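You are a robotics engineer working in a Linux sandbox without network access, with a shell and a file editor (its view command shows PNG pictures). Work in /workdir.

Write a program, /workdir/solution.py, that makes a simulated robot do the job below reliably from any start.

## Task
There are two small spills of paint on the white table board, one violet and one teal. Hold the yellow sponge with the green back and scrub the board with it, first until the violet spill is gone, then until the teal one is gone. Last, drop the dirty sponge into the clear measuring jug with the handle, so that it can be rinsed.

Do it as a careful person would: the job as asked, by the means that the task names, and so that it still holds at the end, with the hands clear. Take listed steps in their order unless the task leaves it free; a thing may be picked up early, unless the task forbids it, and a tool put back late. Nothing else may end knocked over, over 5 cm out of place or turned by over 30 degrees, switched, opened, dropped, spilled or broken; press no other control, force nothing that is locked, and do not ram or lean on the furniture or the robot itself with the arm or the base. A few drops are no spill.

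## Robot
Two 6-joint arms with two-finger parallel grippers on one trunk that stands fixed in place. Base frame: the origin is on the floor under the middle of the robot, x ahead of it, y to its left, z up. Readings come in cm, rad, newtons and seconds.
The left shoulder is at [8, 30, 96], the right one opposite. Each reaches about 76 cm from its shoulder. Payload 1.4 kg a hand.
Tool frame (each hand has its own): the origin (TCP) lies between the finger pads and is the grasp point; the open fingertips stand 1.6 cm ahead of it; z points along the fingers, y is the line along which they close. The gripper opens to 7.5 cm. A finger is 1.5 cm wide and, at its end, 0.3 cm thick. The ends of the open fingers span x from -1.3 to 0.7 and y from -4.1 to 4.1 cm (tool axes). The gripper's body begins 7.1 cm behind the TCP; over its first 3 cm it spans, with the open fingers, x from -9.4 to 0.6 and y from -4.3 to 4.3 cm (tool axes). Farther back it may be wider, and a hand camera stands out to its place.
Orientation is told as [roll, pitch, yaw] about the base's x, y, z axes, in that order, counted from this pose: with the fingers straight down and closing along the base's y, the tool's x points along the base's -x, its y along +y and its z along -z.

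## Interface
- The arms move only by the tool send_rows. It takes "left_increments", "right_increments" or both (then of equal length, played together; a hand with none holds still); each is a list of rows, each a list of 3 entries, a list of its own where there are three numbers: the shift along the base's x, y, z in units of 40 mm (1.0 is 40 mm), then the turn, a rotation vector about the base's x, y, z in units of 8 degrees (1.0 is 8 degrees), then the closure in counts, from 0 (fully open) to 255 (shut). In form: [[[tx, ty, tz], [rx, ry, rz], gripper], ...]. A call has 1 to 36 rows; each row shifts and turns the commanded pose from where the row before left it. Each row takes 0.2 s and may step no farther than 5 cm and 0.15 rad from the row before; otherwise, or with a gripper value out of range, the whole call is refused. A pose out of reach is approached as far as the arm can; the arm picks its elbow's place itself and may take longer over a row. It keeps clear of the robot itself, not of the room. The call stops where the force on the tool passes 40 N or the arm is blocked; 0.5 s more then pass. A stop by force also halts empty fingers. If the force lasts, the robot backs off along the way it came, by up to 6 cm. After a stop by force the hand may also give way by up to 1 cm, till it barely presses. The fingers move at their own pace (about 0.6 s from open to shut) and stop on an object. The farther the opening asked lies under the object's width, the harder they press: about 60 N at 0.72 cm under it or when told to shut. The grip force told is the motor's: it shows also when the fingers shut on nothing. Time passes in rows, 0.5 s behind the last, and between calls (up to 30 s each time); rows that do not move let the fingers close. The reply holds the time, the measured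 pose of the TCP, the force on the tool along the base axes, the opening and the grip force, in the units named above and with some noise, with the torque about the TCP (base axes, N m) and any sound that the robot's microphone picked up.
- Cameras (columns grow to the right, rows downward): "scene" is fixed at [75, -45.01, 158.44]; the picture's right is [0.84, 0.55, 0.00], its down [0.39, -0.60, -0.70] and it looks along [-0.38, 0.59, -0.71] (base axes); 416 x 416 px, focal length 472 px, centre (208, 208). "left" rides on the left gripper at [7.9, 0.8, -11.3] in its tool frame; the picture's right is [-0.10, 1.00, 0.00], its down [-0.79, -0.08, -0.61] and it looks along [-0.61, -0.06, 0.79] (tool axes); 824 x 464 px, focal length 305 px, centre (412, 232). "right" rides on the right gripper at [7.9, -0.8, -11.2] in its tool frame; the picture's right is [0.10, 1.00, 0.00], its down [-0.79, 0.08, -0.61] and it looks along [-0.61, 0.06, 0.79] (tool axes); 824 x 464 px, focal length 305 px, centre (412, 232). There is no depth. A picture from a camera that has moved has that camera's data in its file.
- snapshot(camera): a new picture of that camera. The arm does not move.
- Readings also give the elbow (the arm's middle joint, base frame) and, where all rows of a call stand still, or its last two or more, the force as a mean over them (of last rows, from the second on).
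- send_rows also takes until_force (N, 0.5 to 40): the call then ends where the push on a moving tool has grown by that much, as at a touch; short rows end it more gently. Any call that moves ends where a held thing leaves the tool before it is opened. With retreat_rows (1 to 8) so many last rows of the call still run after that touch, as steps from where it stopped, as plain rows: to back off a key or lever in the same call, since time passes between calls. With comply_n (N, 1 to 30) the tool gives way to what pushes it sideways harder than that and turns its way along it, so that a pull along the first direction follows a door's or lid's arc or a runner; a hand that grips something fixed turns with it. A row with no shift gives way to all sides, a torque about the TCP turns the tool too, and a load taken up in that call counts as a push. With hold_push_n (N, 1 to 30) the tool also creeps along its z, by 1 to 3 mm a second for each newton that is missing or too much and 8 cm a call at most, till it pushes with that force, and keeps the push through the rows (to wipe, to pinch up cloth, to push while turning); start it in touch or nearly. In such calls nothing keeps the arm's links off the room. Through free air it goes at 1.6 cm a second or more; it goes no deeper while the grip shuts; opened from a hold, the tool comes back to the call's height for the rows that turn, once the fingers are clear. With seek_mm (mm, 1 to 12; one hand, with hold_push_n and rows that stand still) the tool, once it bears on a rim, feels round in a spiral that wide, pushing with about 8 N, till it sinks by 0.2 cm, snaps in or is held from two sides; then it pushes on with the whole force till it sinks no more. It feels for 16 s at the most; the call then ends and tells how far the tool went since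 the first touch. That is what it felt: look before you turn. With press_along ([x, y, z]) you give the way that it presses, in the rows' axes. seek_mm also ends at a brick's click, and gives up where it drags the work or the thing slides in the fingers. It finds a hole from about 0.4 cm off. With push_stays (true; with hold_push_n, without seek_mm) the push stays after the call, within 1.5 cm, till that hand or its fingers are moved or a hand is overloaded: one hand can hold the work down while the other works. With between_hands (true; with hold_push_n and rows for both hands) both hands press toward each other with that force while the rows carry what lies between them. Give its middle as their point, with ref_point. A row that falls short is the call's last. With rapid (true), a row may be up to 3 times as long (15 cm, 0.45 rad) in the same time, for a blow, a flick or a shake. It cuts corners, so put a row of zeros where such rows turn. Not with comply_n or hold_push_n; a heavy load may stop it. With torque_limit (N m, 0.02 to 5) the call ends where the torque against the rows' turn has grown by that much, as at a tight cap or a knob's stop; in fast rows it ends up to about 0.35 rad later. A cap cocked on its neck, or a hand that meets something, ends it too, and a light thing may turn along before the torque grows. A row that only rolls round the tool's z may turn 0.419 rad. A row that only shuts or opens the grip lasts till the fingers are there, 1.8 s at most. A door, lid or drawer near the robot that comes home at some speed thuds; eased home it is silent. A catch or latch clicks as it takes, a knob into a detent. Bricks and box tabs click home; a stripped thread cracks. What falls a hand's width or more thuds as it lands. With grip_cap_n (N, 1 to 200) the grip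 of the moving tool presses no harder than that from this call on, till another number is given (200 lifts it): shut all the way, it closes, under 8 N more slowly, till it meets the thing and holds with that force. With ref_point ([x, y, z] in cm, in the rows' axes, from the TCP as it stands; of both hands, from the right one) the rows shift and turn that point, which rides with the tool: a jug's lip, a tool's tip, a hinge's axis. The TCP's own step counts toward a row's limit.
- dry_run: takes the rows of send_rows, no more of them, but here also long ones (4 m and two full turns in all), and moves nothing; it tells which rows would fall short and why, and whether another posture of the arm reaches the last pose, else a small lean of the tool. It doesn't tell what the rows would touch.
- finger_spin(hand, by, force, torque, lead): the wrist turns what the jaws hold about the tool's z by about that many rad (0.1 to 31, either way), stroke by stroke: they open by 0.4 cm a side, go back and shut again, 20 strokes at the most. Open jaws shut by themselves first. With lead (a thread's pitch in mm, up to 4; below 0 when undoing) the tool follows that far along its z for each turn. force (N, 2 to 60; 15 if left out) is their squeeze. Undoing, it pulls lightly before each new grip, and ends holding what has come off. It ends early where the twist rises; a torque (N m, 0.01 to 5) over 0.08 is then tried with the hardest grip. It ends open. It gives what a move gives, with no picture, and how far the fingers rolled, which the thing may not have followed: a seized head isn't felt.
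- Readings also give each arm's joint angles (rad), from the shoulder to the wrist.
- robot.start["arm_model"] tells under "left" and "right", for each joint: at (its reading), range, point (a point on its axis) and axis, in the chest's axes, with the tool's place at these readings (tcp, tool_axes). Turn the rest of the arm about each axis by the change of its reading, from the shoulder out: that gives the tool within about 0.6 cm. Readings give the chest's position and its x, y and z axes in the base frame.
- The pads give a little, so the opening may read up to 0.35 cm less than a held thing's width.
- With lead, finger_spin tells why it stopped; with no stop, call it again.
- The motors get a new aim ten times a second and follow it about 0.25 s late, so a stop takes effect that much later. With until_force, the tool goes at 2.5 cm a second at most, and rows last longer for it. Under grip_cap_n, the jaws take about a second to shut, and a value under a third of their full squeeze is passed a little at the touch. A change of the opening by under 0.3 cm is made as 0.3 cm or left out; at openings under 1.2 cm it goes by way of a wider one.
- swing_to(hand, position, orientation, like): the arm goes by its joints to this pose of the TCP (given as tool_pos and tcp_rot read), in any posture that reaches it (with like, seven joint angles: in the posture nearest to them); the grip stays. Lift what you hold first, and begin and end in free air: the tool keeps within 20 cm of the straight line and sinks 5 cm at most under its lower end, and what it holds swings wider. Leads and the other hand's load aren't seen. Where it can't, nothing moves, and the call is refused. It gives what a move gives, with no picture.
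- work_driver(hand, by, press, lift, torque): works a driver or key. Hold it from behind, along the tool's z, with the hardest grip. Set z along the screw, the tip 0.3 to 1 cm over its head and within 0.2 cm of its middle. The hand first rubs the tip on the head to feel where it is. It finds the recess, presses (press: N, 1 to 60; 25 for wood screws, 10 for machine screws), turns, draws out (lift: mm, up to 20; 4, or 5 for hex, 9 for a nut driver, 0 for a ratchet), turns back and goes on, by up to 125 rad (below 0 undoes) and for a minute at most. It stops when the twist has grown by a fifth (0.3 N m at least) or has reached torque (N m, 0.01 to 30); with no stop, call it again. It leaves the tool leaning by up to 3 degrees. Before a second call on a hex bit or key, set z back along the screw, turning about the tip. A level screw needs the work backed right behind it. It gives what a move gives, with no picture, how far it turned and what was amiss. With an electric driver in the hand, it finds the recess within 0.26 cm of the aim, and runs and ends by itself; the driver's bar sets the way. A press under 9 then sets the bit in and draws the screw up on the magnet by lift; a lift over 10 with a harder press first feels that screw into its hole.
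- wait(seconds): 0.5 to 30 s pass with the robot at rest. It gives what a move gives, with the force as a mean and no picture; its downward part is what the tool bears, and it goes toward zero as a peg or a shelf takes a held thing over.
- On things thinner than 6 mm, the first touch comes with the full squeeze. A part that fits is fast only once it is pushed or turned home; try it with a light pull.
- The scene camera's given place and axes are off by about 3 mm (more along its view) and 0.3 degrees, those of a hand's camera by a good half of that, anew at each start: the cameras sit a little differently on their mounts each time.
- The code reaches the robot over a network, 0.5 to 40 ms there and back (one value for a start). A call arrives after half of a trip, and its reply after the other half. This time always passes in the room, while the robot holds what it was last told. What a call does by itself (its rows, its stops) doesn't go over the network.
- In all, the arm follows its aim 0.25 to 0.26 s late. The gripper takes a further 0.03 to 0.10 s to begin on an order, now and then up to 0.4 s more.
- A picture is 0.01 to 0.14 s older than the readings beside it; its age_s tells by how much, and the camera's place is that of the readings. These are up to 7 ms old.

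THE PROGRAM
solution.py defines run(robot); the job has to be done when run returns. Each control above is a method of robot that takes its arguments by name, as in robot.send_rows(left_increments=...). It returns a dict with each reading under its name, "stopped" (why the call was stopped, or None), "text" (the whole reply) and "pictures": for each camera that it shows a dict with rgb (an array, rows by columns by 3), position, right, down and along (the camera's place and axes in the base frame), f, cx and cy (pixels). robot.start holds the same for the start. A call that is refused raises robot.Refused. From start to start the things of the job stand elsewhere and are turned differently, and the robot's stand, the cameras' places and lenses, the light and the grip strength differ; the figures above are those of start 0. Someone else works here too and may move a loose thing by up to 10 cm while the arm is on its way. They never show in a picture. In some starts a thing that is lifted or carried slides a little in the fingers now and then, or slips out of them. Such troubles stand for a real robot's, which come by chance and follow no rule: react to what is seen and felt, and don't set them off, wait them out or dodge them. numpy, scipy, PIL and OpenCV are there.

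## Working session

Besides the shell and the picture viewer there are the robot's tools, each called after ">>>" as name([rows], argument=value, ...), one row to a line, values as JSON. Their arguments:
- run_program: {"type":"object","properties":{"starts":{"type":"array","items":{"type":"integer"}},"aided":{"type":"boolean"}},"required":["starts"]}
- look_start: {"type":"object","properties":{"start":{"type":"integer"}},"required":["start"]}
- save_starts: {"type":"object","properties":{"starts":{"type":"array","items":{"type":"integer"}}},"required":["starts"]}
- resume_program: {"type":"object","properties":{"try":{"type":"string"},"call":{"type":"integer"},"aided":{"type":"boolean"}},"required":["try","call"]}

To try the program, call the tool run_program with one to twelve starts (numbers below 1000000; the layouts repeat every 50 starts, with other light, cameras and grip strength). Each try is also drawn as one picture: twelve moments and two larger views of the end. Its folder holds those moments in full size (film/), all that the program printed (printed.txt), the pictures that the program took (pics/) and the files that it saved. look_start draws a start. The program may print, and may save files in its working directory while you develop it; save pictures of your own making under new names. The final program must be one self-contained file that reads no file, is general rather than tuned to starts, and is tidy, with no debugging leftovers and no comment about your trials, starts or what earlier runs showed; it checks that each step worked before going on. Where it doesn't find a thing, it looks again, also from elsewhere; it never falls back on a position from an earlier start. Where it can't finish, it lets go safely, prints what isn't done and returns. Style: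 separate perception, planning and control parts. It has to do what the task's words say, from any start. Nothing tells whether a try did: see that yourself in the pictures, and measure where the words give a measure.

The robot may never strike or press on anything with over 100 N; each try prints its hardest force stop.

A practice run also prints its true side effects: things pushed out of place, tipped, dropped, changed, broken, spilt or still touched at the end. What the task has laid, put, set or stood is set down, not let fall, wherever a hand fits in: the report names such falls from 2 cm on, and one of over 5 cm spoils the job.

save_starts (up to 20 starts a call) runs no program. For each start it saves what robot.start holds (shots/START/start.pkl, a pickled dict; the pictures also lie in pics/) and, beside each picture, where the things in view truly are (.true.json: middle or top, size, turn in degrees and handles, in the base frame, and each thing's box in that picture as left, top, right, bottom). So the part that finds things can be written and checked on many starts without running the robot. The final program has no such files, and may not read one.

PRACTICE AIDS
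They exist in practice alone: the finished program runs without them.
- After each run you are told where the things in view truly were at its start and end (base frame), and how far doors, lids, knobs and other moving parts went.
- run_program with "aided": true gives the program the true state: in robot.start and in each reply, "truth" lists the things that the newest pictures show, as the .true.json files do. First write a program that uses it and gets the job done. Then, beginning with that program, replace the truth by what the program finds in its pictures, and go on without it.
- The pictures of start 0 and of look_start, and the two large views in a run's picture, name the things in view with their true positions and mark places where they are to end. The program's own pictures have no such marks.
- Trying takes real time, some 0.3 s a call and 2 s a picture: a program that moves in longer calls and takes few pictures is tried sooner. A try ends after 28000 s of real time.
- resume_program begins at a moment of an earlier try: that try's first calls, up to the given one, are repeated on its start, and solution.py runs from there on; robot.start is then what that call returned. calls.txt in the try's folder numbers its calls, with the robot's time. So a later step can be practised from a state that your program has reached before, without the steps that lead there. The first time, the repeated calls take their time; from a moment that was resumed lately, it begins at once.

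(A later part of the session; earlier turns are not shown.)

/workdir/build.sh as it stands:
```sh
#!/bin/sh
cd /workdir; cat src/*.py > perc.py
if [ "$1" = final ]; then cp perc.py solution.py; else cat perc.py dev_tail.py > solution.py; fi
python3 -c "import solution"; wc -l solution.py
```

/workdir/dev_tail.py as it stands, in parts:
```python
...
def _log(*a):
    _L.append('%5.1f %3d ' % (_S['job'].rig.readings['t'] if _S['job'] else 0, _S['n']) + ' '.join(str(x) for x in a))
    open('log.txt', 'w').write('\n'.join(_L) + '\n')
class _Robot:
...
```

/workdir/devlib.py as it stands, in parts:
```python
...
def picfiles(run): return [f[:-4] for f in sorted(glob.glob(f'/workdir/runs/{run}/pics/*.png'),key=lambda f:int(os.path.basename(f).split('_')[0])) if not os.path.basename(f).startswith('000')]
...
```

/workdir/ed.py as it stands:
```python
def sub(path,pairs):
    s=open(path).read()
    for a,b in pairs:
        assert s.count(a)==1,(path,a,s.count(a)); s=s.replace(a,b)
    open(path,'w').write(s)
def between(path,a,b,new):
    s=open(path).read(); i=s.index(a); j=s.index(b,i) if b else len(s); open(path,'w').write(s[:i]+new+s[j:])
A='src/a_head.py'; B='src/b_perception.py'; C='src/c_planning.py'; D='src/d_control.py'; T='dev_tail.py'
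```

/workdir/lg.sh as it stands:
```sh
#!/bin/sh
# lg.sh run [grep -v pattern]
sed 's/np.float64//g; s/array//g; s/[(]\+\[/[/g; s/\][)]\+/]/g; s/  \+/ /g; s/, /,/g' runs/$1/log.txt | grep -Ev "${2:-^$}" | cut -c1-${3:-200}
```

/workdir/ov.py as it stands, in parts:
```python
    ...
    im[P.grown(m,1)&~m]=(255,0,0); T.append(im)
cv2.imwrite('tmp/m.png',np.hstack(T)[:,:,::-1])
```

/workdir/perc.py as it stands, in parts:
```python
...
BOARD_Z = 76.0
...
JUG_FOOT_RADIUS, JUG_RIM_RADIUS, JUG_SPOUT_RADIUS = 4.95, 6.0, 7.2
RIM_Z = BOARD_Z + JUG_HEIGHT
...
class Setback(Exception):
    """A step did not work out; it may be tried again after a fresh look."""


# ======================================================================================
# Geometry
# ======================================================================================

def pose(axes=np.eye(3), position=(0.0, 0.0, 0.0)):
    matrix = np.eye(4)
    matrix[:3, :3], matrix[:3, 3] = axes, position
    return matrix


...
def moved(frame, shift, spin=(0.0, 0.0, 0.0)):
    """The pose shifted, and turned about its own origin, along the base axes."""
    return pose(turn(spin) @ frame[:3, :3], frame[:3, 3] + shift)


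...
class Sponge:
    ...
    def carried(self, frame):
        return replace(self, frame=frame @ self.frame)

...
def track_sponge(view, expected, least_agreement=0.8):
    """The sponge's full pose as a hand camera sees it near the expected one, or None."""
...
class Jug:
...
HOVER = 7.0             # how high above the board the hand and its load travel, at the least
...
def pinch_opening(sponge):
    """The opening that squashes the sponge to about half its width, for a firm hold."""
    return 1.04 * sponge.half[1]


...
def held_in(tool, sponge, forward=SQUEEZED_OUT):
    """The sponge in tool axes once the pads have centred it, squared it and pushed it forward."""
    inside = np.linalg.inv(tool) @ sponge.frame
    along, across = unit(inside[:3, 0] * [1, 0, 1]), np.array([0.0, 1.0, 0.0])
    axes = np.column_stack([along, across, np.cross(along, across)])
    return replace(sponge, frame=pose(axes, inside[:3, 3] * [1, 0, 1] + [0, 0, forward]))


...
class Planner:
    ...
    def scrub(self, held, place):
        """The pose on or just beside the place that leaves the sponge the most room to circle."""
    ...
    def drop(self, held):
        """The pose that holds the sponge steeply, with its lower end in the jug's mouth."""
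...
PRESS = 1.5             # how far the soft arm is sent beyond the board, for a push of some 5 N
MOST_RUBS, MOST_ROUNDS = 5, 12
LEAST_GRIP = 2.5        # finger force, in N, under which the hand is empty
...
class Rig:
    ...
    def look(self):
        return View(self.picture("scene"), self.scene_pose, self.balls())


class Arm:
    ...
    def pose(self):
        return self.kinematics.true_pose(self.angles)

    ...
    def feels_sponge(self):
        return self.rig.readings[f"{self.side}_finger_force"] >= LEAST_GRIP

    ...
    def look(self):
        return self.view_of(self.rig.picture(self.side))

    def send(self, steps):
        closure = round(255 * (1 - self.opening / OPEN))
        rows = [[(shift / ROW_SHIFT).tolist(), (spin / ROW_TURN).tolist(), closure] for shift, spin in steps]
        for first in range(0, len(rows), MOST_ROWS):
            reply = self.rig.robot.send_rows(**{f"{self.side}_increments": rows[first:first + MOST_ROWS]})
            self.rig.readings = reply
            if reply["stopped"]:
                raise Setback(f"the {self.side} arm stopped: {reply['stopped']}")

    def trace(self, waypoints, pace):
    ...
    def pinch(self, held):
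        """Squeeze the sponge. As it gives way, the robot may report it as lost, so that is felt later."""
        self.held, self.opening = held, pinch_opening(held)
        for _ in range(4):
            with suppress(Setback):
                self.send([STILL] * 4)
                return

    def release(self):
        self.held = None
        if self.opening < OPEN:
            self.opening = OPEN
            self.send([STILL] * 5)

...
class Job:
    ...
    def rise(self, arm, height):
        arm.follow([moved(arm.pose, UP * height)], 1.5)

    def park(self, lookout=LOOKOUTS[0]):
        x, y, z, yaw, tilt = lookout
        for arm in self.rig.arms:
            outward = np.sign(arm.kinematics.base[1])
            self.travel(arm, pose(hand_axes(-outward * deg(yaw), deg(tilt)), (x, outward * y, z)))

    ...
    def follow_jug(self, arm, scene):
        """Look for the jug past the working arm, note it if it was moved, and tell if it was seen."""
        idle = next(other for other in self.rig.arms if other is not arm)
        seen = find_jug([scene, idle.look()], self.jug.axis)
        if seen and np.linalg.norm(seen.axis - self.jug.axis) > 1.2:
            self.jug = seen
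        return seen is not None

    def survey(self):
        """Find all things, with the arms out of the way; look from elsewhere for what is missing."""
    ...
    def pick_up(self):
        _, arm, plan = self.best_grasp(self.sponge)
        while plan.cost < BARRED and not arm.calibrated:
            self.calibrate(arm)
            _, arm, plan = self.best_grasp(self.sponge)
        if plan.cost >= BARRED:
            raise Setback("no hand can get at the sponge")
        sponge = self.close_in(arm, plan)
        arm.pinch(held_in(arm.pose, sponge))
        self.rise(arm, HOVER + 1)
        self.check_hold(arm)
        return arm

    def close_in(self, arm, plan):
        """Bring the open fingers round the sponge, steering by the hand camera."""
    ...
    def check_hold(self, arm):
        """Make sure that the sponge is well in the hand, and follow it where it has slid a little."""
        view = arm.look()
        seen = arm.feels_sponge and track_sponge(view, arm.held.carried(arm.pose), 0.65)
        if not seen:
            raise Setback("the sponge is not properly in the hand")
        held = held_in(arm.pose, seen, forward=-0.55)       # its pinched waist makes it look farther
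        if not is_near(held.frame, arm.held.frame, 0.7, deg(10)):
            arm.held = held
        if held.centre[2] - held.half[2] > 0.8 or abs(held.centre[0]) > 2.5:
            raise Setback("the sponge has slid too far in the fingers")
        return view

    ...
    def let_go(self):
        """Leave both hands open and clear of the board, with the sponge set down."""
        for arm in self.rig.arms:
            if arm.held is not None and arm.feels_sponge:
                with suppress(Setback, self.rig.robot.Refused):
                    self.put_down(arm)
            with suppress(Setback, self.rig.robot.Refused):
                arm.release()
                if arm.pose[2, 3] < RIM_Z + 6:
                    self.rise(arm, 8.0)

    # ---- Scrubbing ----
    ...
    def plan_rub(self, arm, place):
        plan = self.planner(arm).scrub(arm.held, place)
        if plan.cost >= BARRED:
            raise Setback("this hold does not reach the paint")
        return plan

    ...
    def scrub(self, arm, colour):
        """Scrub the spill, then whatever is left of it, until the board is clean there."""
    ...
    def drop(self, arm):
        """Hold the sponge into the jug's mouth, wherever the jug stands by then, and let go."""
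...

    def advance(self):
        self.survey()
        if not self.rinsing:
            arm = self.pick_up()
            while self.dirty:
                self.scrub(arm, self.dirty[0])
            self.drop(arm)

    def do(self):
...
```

View /workdir/tmp/m2.png

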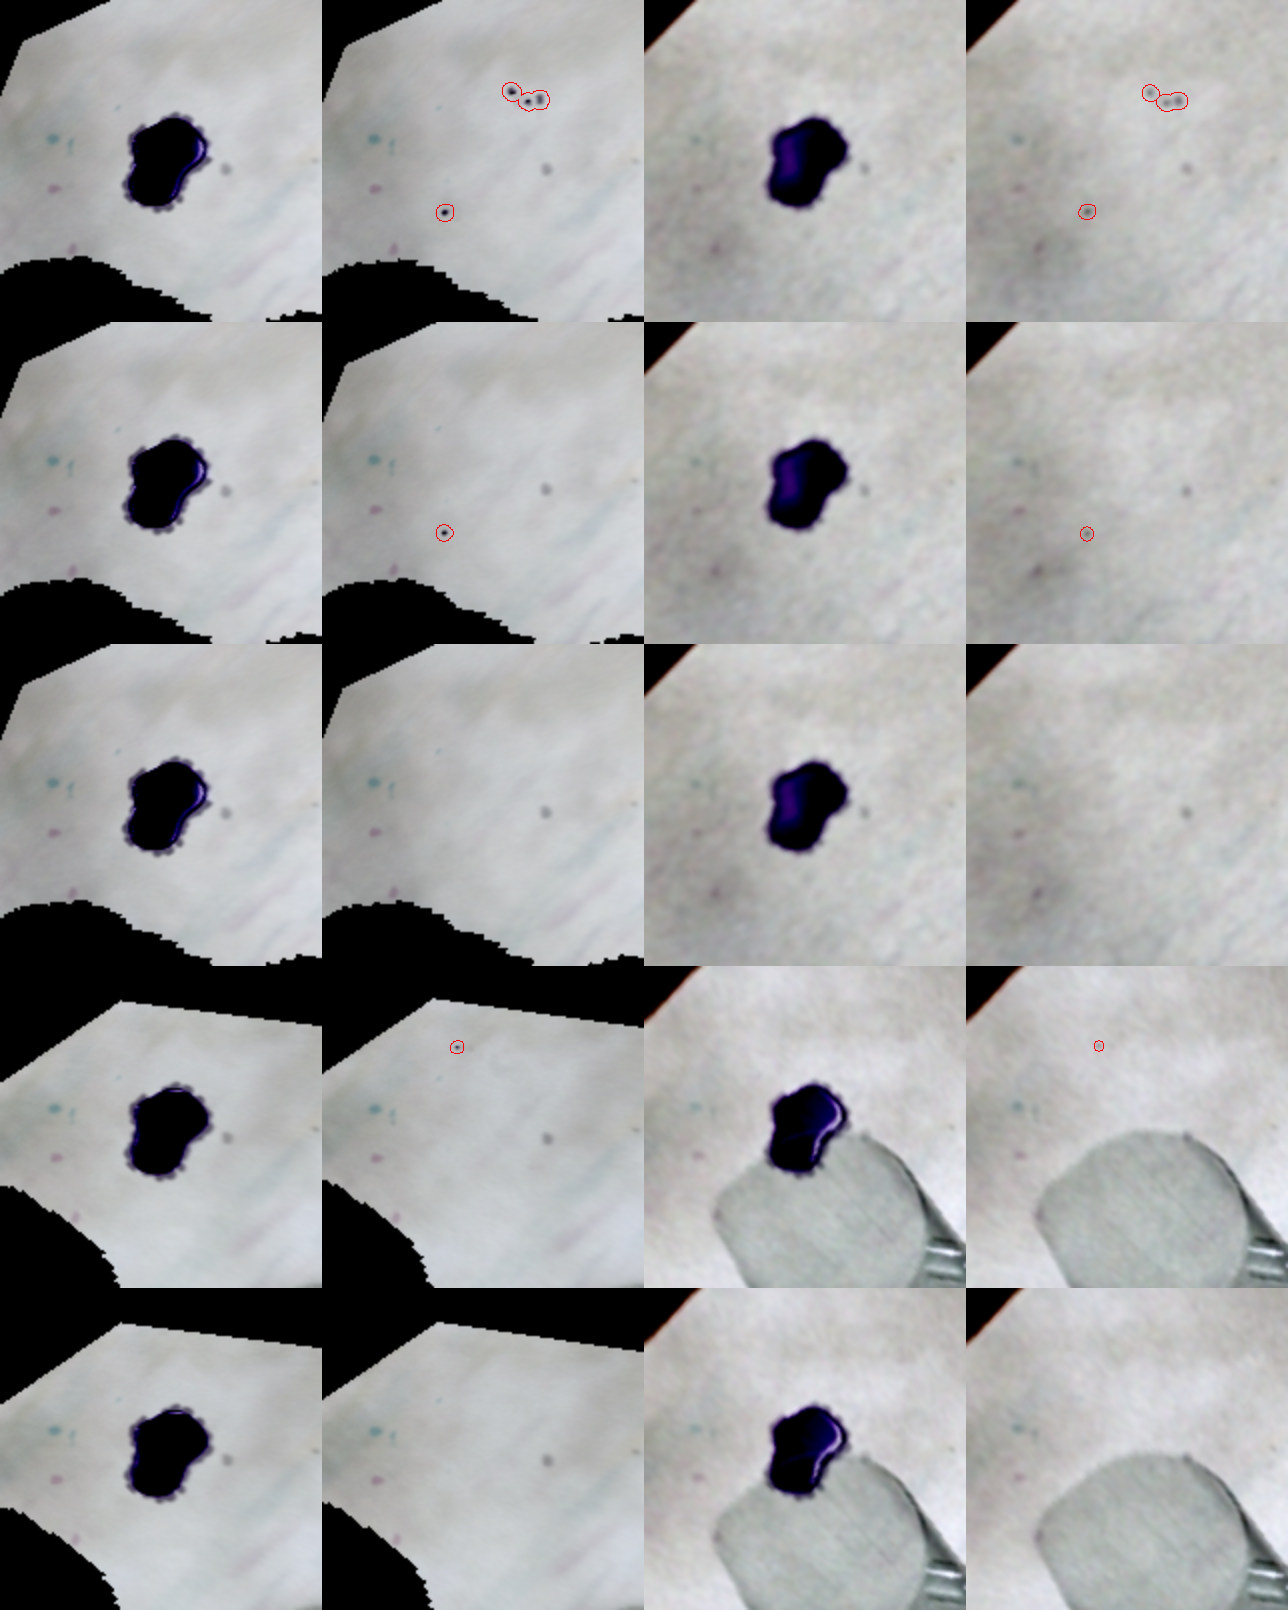

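```bash
cd /workdir && python3 - <<'E'
from ed import *
sub(A,[('''    """A step did not work out; it may be tried again after a fresh look."""
''','''    """A step did not work out; it may be tried again after a fresh look."""


class Slip(Setback):
    """The robot stopped as it felt the sponge go. A soft sponge may only have given a little."""
''')])
sub(D,[('''        self.check_hold(arm)
        plan = self.plan_rub(arm, place)
''','''        self.check_hold(arm)
        self.follow_jug(arm, self.rig.look())
        plan = self.plan_rub(arm, place)
'''),
('''                raise Setback(f"the {self.side} arm stopped: {reply['stopped']}")
''','''                kind = Slip if "left the tool" in reply["stopped"] else Setback
                raise kind(f"the {self.side} arm {reply['stopped']}")
'''),
('''        """Squeeze the sponge. As it gives way, the robot may report it as lost, so that is felt later."""
        self.held, self.opening = held, pinch_opening(held)
        for _ in range(4):
            with suppress(Setback):
''','''        self.held, self.opening = held, pinch_opening(held)
        for _ in range(4):
            with suppress(Slip):
'''),
('MOST_RUBS, MOST_ROUNDS = 5, 12','MOST_RUBS, MOST_SLIPS, MOST_ROUNDS = 6, 6, 12'),
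('''    def park(self''','''    def get_clear(self, arm):
        """Lift a hand that is down at the board or the jug."""
        tcp = arm.pose[:3, 3]
        at_jug = self.jug is not None and np.linalg.norm(tcp[:2] - self.jug.axis) < JUG_RIM_RADIUS
        if tcp[2] < (RIM_Z if at_jug else BOARD_Z) + HOVER:
            self.rise(arm, HOVER + 1)

    def park(self'''),
('''        arm.pinch(held_in(arm.pose, sponge))
        self.rise(arm, HOVER + 1)
        self.check_hold(arm)
        return arm
''','''        arm.pinch(held_in(arm.pose, sponge))
        return arm
'''),
('''                arm.release()
                if arm.pose[2, 3] < RIM_Z + 6:
                    self.rise(arm, 8.0)
''','''                arm.release()
                self.get_clear(arm)
'''),
('''    def advance(self):
        self.survey()
        if not self.rinsing:
            arm = self.pick_up()
            while self.dirty:
                self.scrub(arm, self.dirty[0])
            self.drop(arm)
''','''    def use_sponge(self, arm):
        """Scrub and drop. After a slip the work goes on if the hold is still seen to be good."""
        for _ in range(MOST_SLIPS):
            with suppress(Slip):
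                self.get_clear(arm)
                self.check_hold(arm)
                while self.dirty:
                    self.scrub(arm, self.dirty[0])
                self.drop(arm)
                return
        raise Setback("the sponge keeps slipping")

    def advance(self):
        self.survey()
        if not self.rinsing:
            self.use_sponge(self.pick_up())
'''),
('''        view = arm.look()
        seen = arm.feels_sponge and track_sponge(view, arm.held.carried(arm.pose), 0.65)
''','''        view = arm.look()
        seen = arm.feels_sponge and track_sponge(view, arm.held.carried(arm.pose), 0.65)
'''),
('''        return self.rig.readings[f"{self.side}_finger_force"] >= LEAST_GRIP''',
 '''        return self.held is not None and self.rig.readings[f"{self.side}_finger_force"] >= LEAST_GRIP'''),
('''            if arm.held is not None and arm.feels_sponge:''','''            if arm.feels_sponge:'''),
])
E
cat > faults.py <<'E'


# ---------------- DEV FAULTS ----------------
_F = {'armed': None}
def _fault_setup(robot):
    _F['kind'] = _KINDS[int(np.asarray(robot.start['pictures']['scene']['rgb']).sum()) % len(_KINDS)]
_send0 = _Robot.send_rows
def _send1(s, **k):
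    if _F['armed']:
        (name, rows), = k.items()
        if len(rows) >= _F['armed'][0]:
            _, frac, n, cl = _F['armed']; _F['armed'] = None
            i = int(len(rows) * frac); rows = [[a, b, cl if i <= j < i + n else c] for j, (a, b, c) in enumerate(rows)]
            _log('FAULT fired', _F['kind'], i, len(rows)); k = {name: rows}
    return _send0(s, **k)
_Robot.send_rows = _send1
def _before(owner, name, hook):
    f = getattr(owner, name)
    def g(*a, **k):
        hook(*a, **k); return f(*a, **k)
    setattr(owner, name, g)
def _once(kind):
    if _F['kind'] == kind and not _F.get('done'): _F['done'] = 1; _log('FAULT', kind); return True
def _h_rub(j, a, p):
    if _once('fall_low'): _F['armed'] = (6, 0.3, 9, 0)
    if j.dirty == ['teal'] and _once('fall_teal'): _F['armed'] = (6, 0.5, 9, 0)
    if _once('slide'): _F['armed'] = (30, 0.5, 4, 55)
def _h_drop(j, a):
    if _once('fall_high'): _F['armed'] = (10, 0.55, 12, 0)
    if _once('jug'): j.jug = Jug(j.jug.axis + [-6.0, -6.5], j.jug.handles)
def _h_close(j, a, p):
    pass
def _h_grasp(j, s):
    if s is j.sponge and any(a.calibrated for a in j.rig.arms) and _once('sponge'):
        object.__setattr__(s, 'frame', moved(s.frame, [-3.0, -5.0, 0.0], [0, 0, 0.4]))
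_before(Job, 'rub', _h_rub); _before(Job, 'drop', _h_drop); _before(Job, 'best_grasp', _h_grasp)
_run2 = run
def run(robot):
    _fault_setup(robot); _run2(robot)
E
cat > chk.py <<'E'
# chk.py run... : first and last scene picture, and amplified darkening in the scene, right and left pictures
import sys
from devlib import *
rows=[]
for run in sys.argv[1:]:
    f=picfiles(run); L=lambda p: cv2.imread(p+'.png')
    a,b=L(f[0]),L(f[-3]); 
    fa,fb=[np.log(cv2.GaussianBlur(x.astype(np.float32)+4,(0,0),0.8)) for x in(a,b)]
    d=fb-fa; d-=np.median(d.reshape(-1,3),0)
    row=np.hstack([a,b,np.clip(170+d*600,0,255).astype(np.uint8)]); cv2.putText(row,run[4:],(5,20),0,0.7,(0,0,255),2); rows.append(row)
if len(rows)%2: rows.append(rows[0]*0)
im=np.vstack([np.hstack(rows[i:i+2]) for i in range(0,len(rows),2)])
cv2.imwrite('tmp/m.png',cv2.resize(im,None,fx=.75,fy=.75,interpolation=cv2.INTER_AREA))
E
python3 chk.py 007_start4 008_start51 008_start53 008_start55 008_start59 008_start60 008_start52 008_start58 008_start61 008_start62
```

```text
(no output)
```

View /workdir/tmp/m.png

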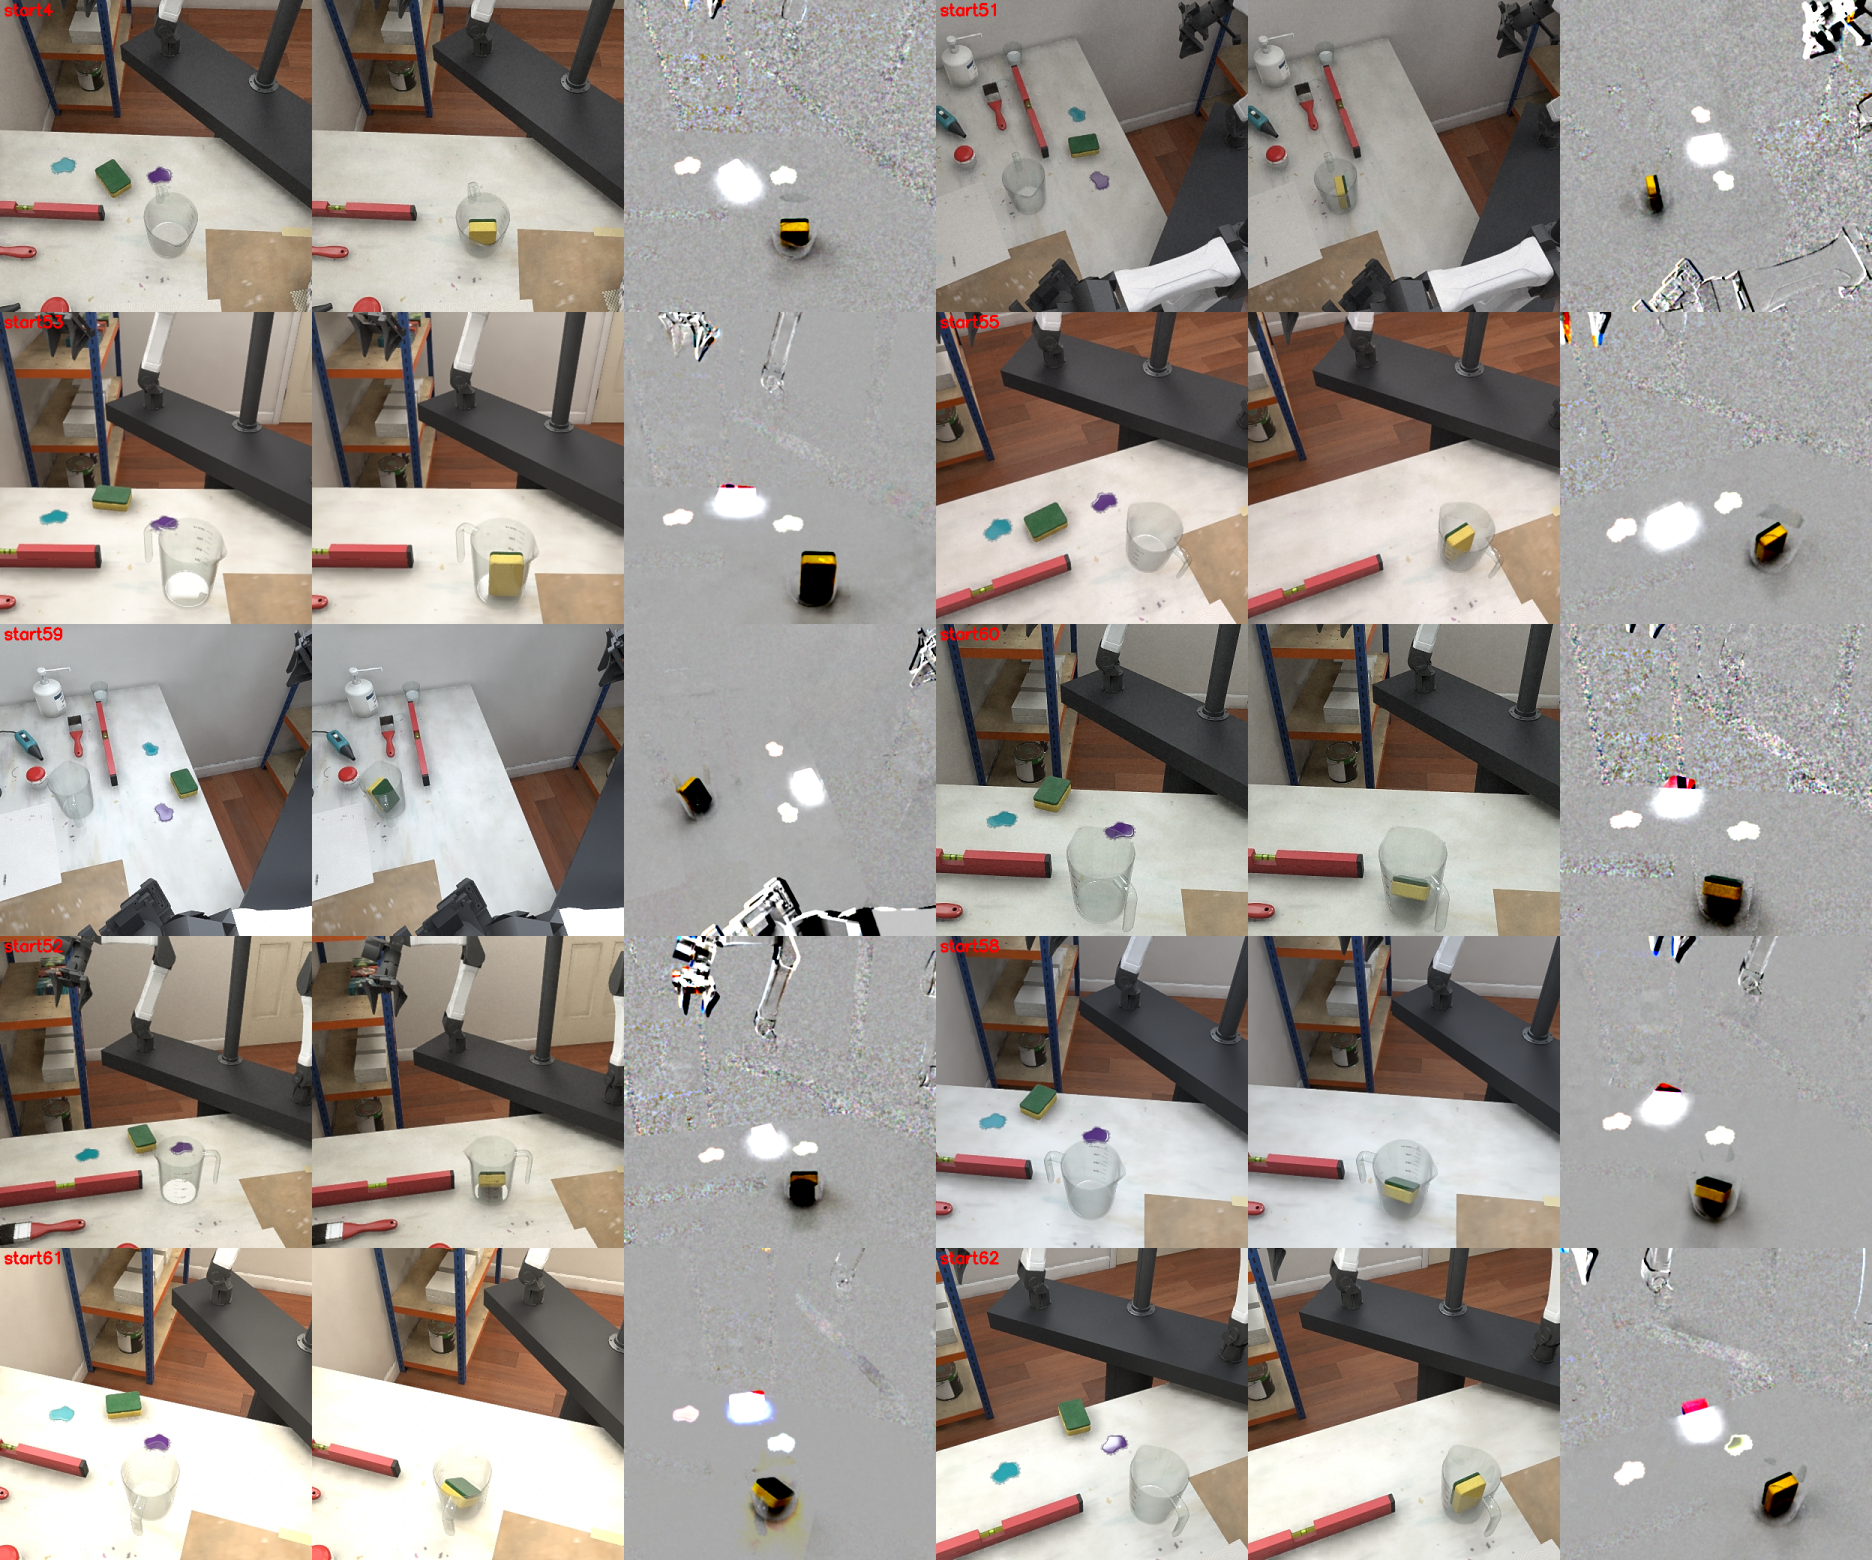

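```bash
cd /workdir && ./lg.sh 008_start61 'hold|down|spiral|grasp' 200 | head -24; ./build.sh; (echo "_KINDS = ['fall_low','fall_teal','slide','fall_high','jug','sponge','fall_high']"; cat faults.py) >> solution.py; python3 -c "import solution"
```

```text
 10.0 7 calib -30.0 [8] [ 1.1 -0.3 0.5 -0.7 0.2 -2.6] [-0.1 -0.05 -0.13]
 10.0 7 calib 30.0 [8] [-0.1 0.4 2.1 0.6 0.7 -2.2] [-0.24 0.12 -0.15]
 10.0 7 jug [55.83,15.48],[40,44],2) true [56.46 15.39 44. ] [('0_scene',0.79,[55.9,15.4],('1_right',0.64,[56.1,15.8],('2_left',0.71,[54.8,16.4]]
 10.0 7 survey rinsing False sponge [ 49.27,-12.15,77.6 ],[0.,0.,1.] true [ 50. -12.4 77.6] {'violet': [46.97,2.68],True),'teal': [ 64.5 ,-18.93],True)}
 33.4 24 calib -30.0 [10] [ 0.7 -0.5 0.9 -0.9 -0.1 -2.8] [-0.19 -0.07 -0.17]
 33.4 24 calib 30.0 [10] [-0.6 1.9 1.7 0.1 -0. -3.6] [-0.16 0.25 -0.1 ]
 33.4 24 jug [55.78,15.38],[40,44],2) true [56.46 15.39 44. ] [('9_scene',0.78,[55.9,15.4],('10_right',0.69,[56. ,15.7],('11_left',0.66,[55.3,16.2]]
 33.4 24 survey rinsing False sponge [ 49.26,-12.15,77.6 ],[0.,0.,1.] true [ 50. -12.4 77.6] {'violet': [46.97,2.68],True),'teal': [ 64.5 ,-18.93],True)}
 33.4 24 calib -30.0 [9,9,9,10,9,10] [-0.2 -0.2 0.2 -0.6 -0.3 -4. ] [-0.6 0.37 0.19]
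 46.8 36 closed in err in tool [ 0.03 -0.22 -0.07] seen-plan [-0.29 -0.1 -0.05] seen-true [-1.03 0.15 -0.05]
 46.8 37 STOP stopped in row 3 (right hand): the held thing left the tool; the commanded pose is now the
 54.2 44 jug [55.84,15.43],[40,44],2) true [56.46 15.39 44. ] [('19_scene',0.81,[55.8,15.3],('20_left',0.66,[55.1,16.2]]
106.3 67 jug [55.83,15.44],[40,44],2) true [56.46 15.39 44. ] [('23_scene',0.82,[55.8,15.3],('24_left',0.69,[55.1,16.3]]
106.3 67 remains violet [] insight 1.00 ['18_right','19_scene','22_right','23_scene']
109.5 72 jug [55.84,15.43],[40,44],2) true [56.46 15.39 44. ] [('26_scene',0.85,[55.8,15.3],('27_left',0.67,[55.1,16.3]]
162.1 95 jug [55.74,15.34],[40,44],2) true [56.46 15.39 44. ] [('30_scene',0.85,[55.8,15.3],('31_left',0.68,[55.1,16.3]]
162.1 95 remains teal [] insight 1.00 ['25_right','26_scene','29_right','30_scene']
166.4 99 jug [55.84,15.43],[40,44],2) true [56.46 15.39 44. ] [('33_scene',0.86,[55.8,15.3],('34_left',0.68,[55.1,16.3]]
168.0 103 jug [55.85,15.42],[40,44],2) true [56.46 15.39 44. ] [('36_scene',0.9,[55.8,15.3],('37_left',0.66,[55. ,16.5]]
171.6 108 jug [55.83,15.44],[40,44],2) true [56.46 15.39 44. ] [('39_scene',0.85,[55.8,15.3],('40_left',0.75,[55.1,16.3]]
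174.7 112 jug [55.67,15.54],[40,44],2) true [56.46 15.39 44. ] [('41_scene',0.63,[55.9,15.3],('42_left',0.75,[55.1,16.4]]
176.9 113 release right [55.72 15.51 93.86] [-162. 90. -155.]
184.2 118 jug [55.7 ,15.46],[40,48],3) true [56.56 15.39 44. ] [('43_scene',0.67,[55.9,15.6],('44_right',0.68,[55.6,14.7],('45_left',0.71,[54.9,16.8]]
184.2 118 injug True [('43_scene',[2.5],('44_right',[0.5],('45_left',[1.0]] true [56.9 15.4 81. ]
1399 solution.py
```

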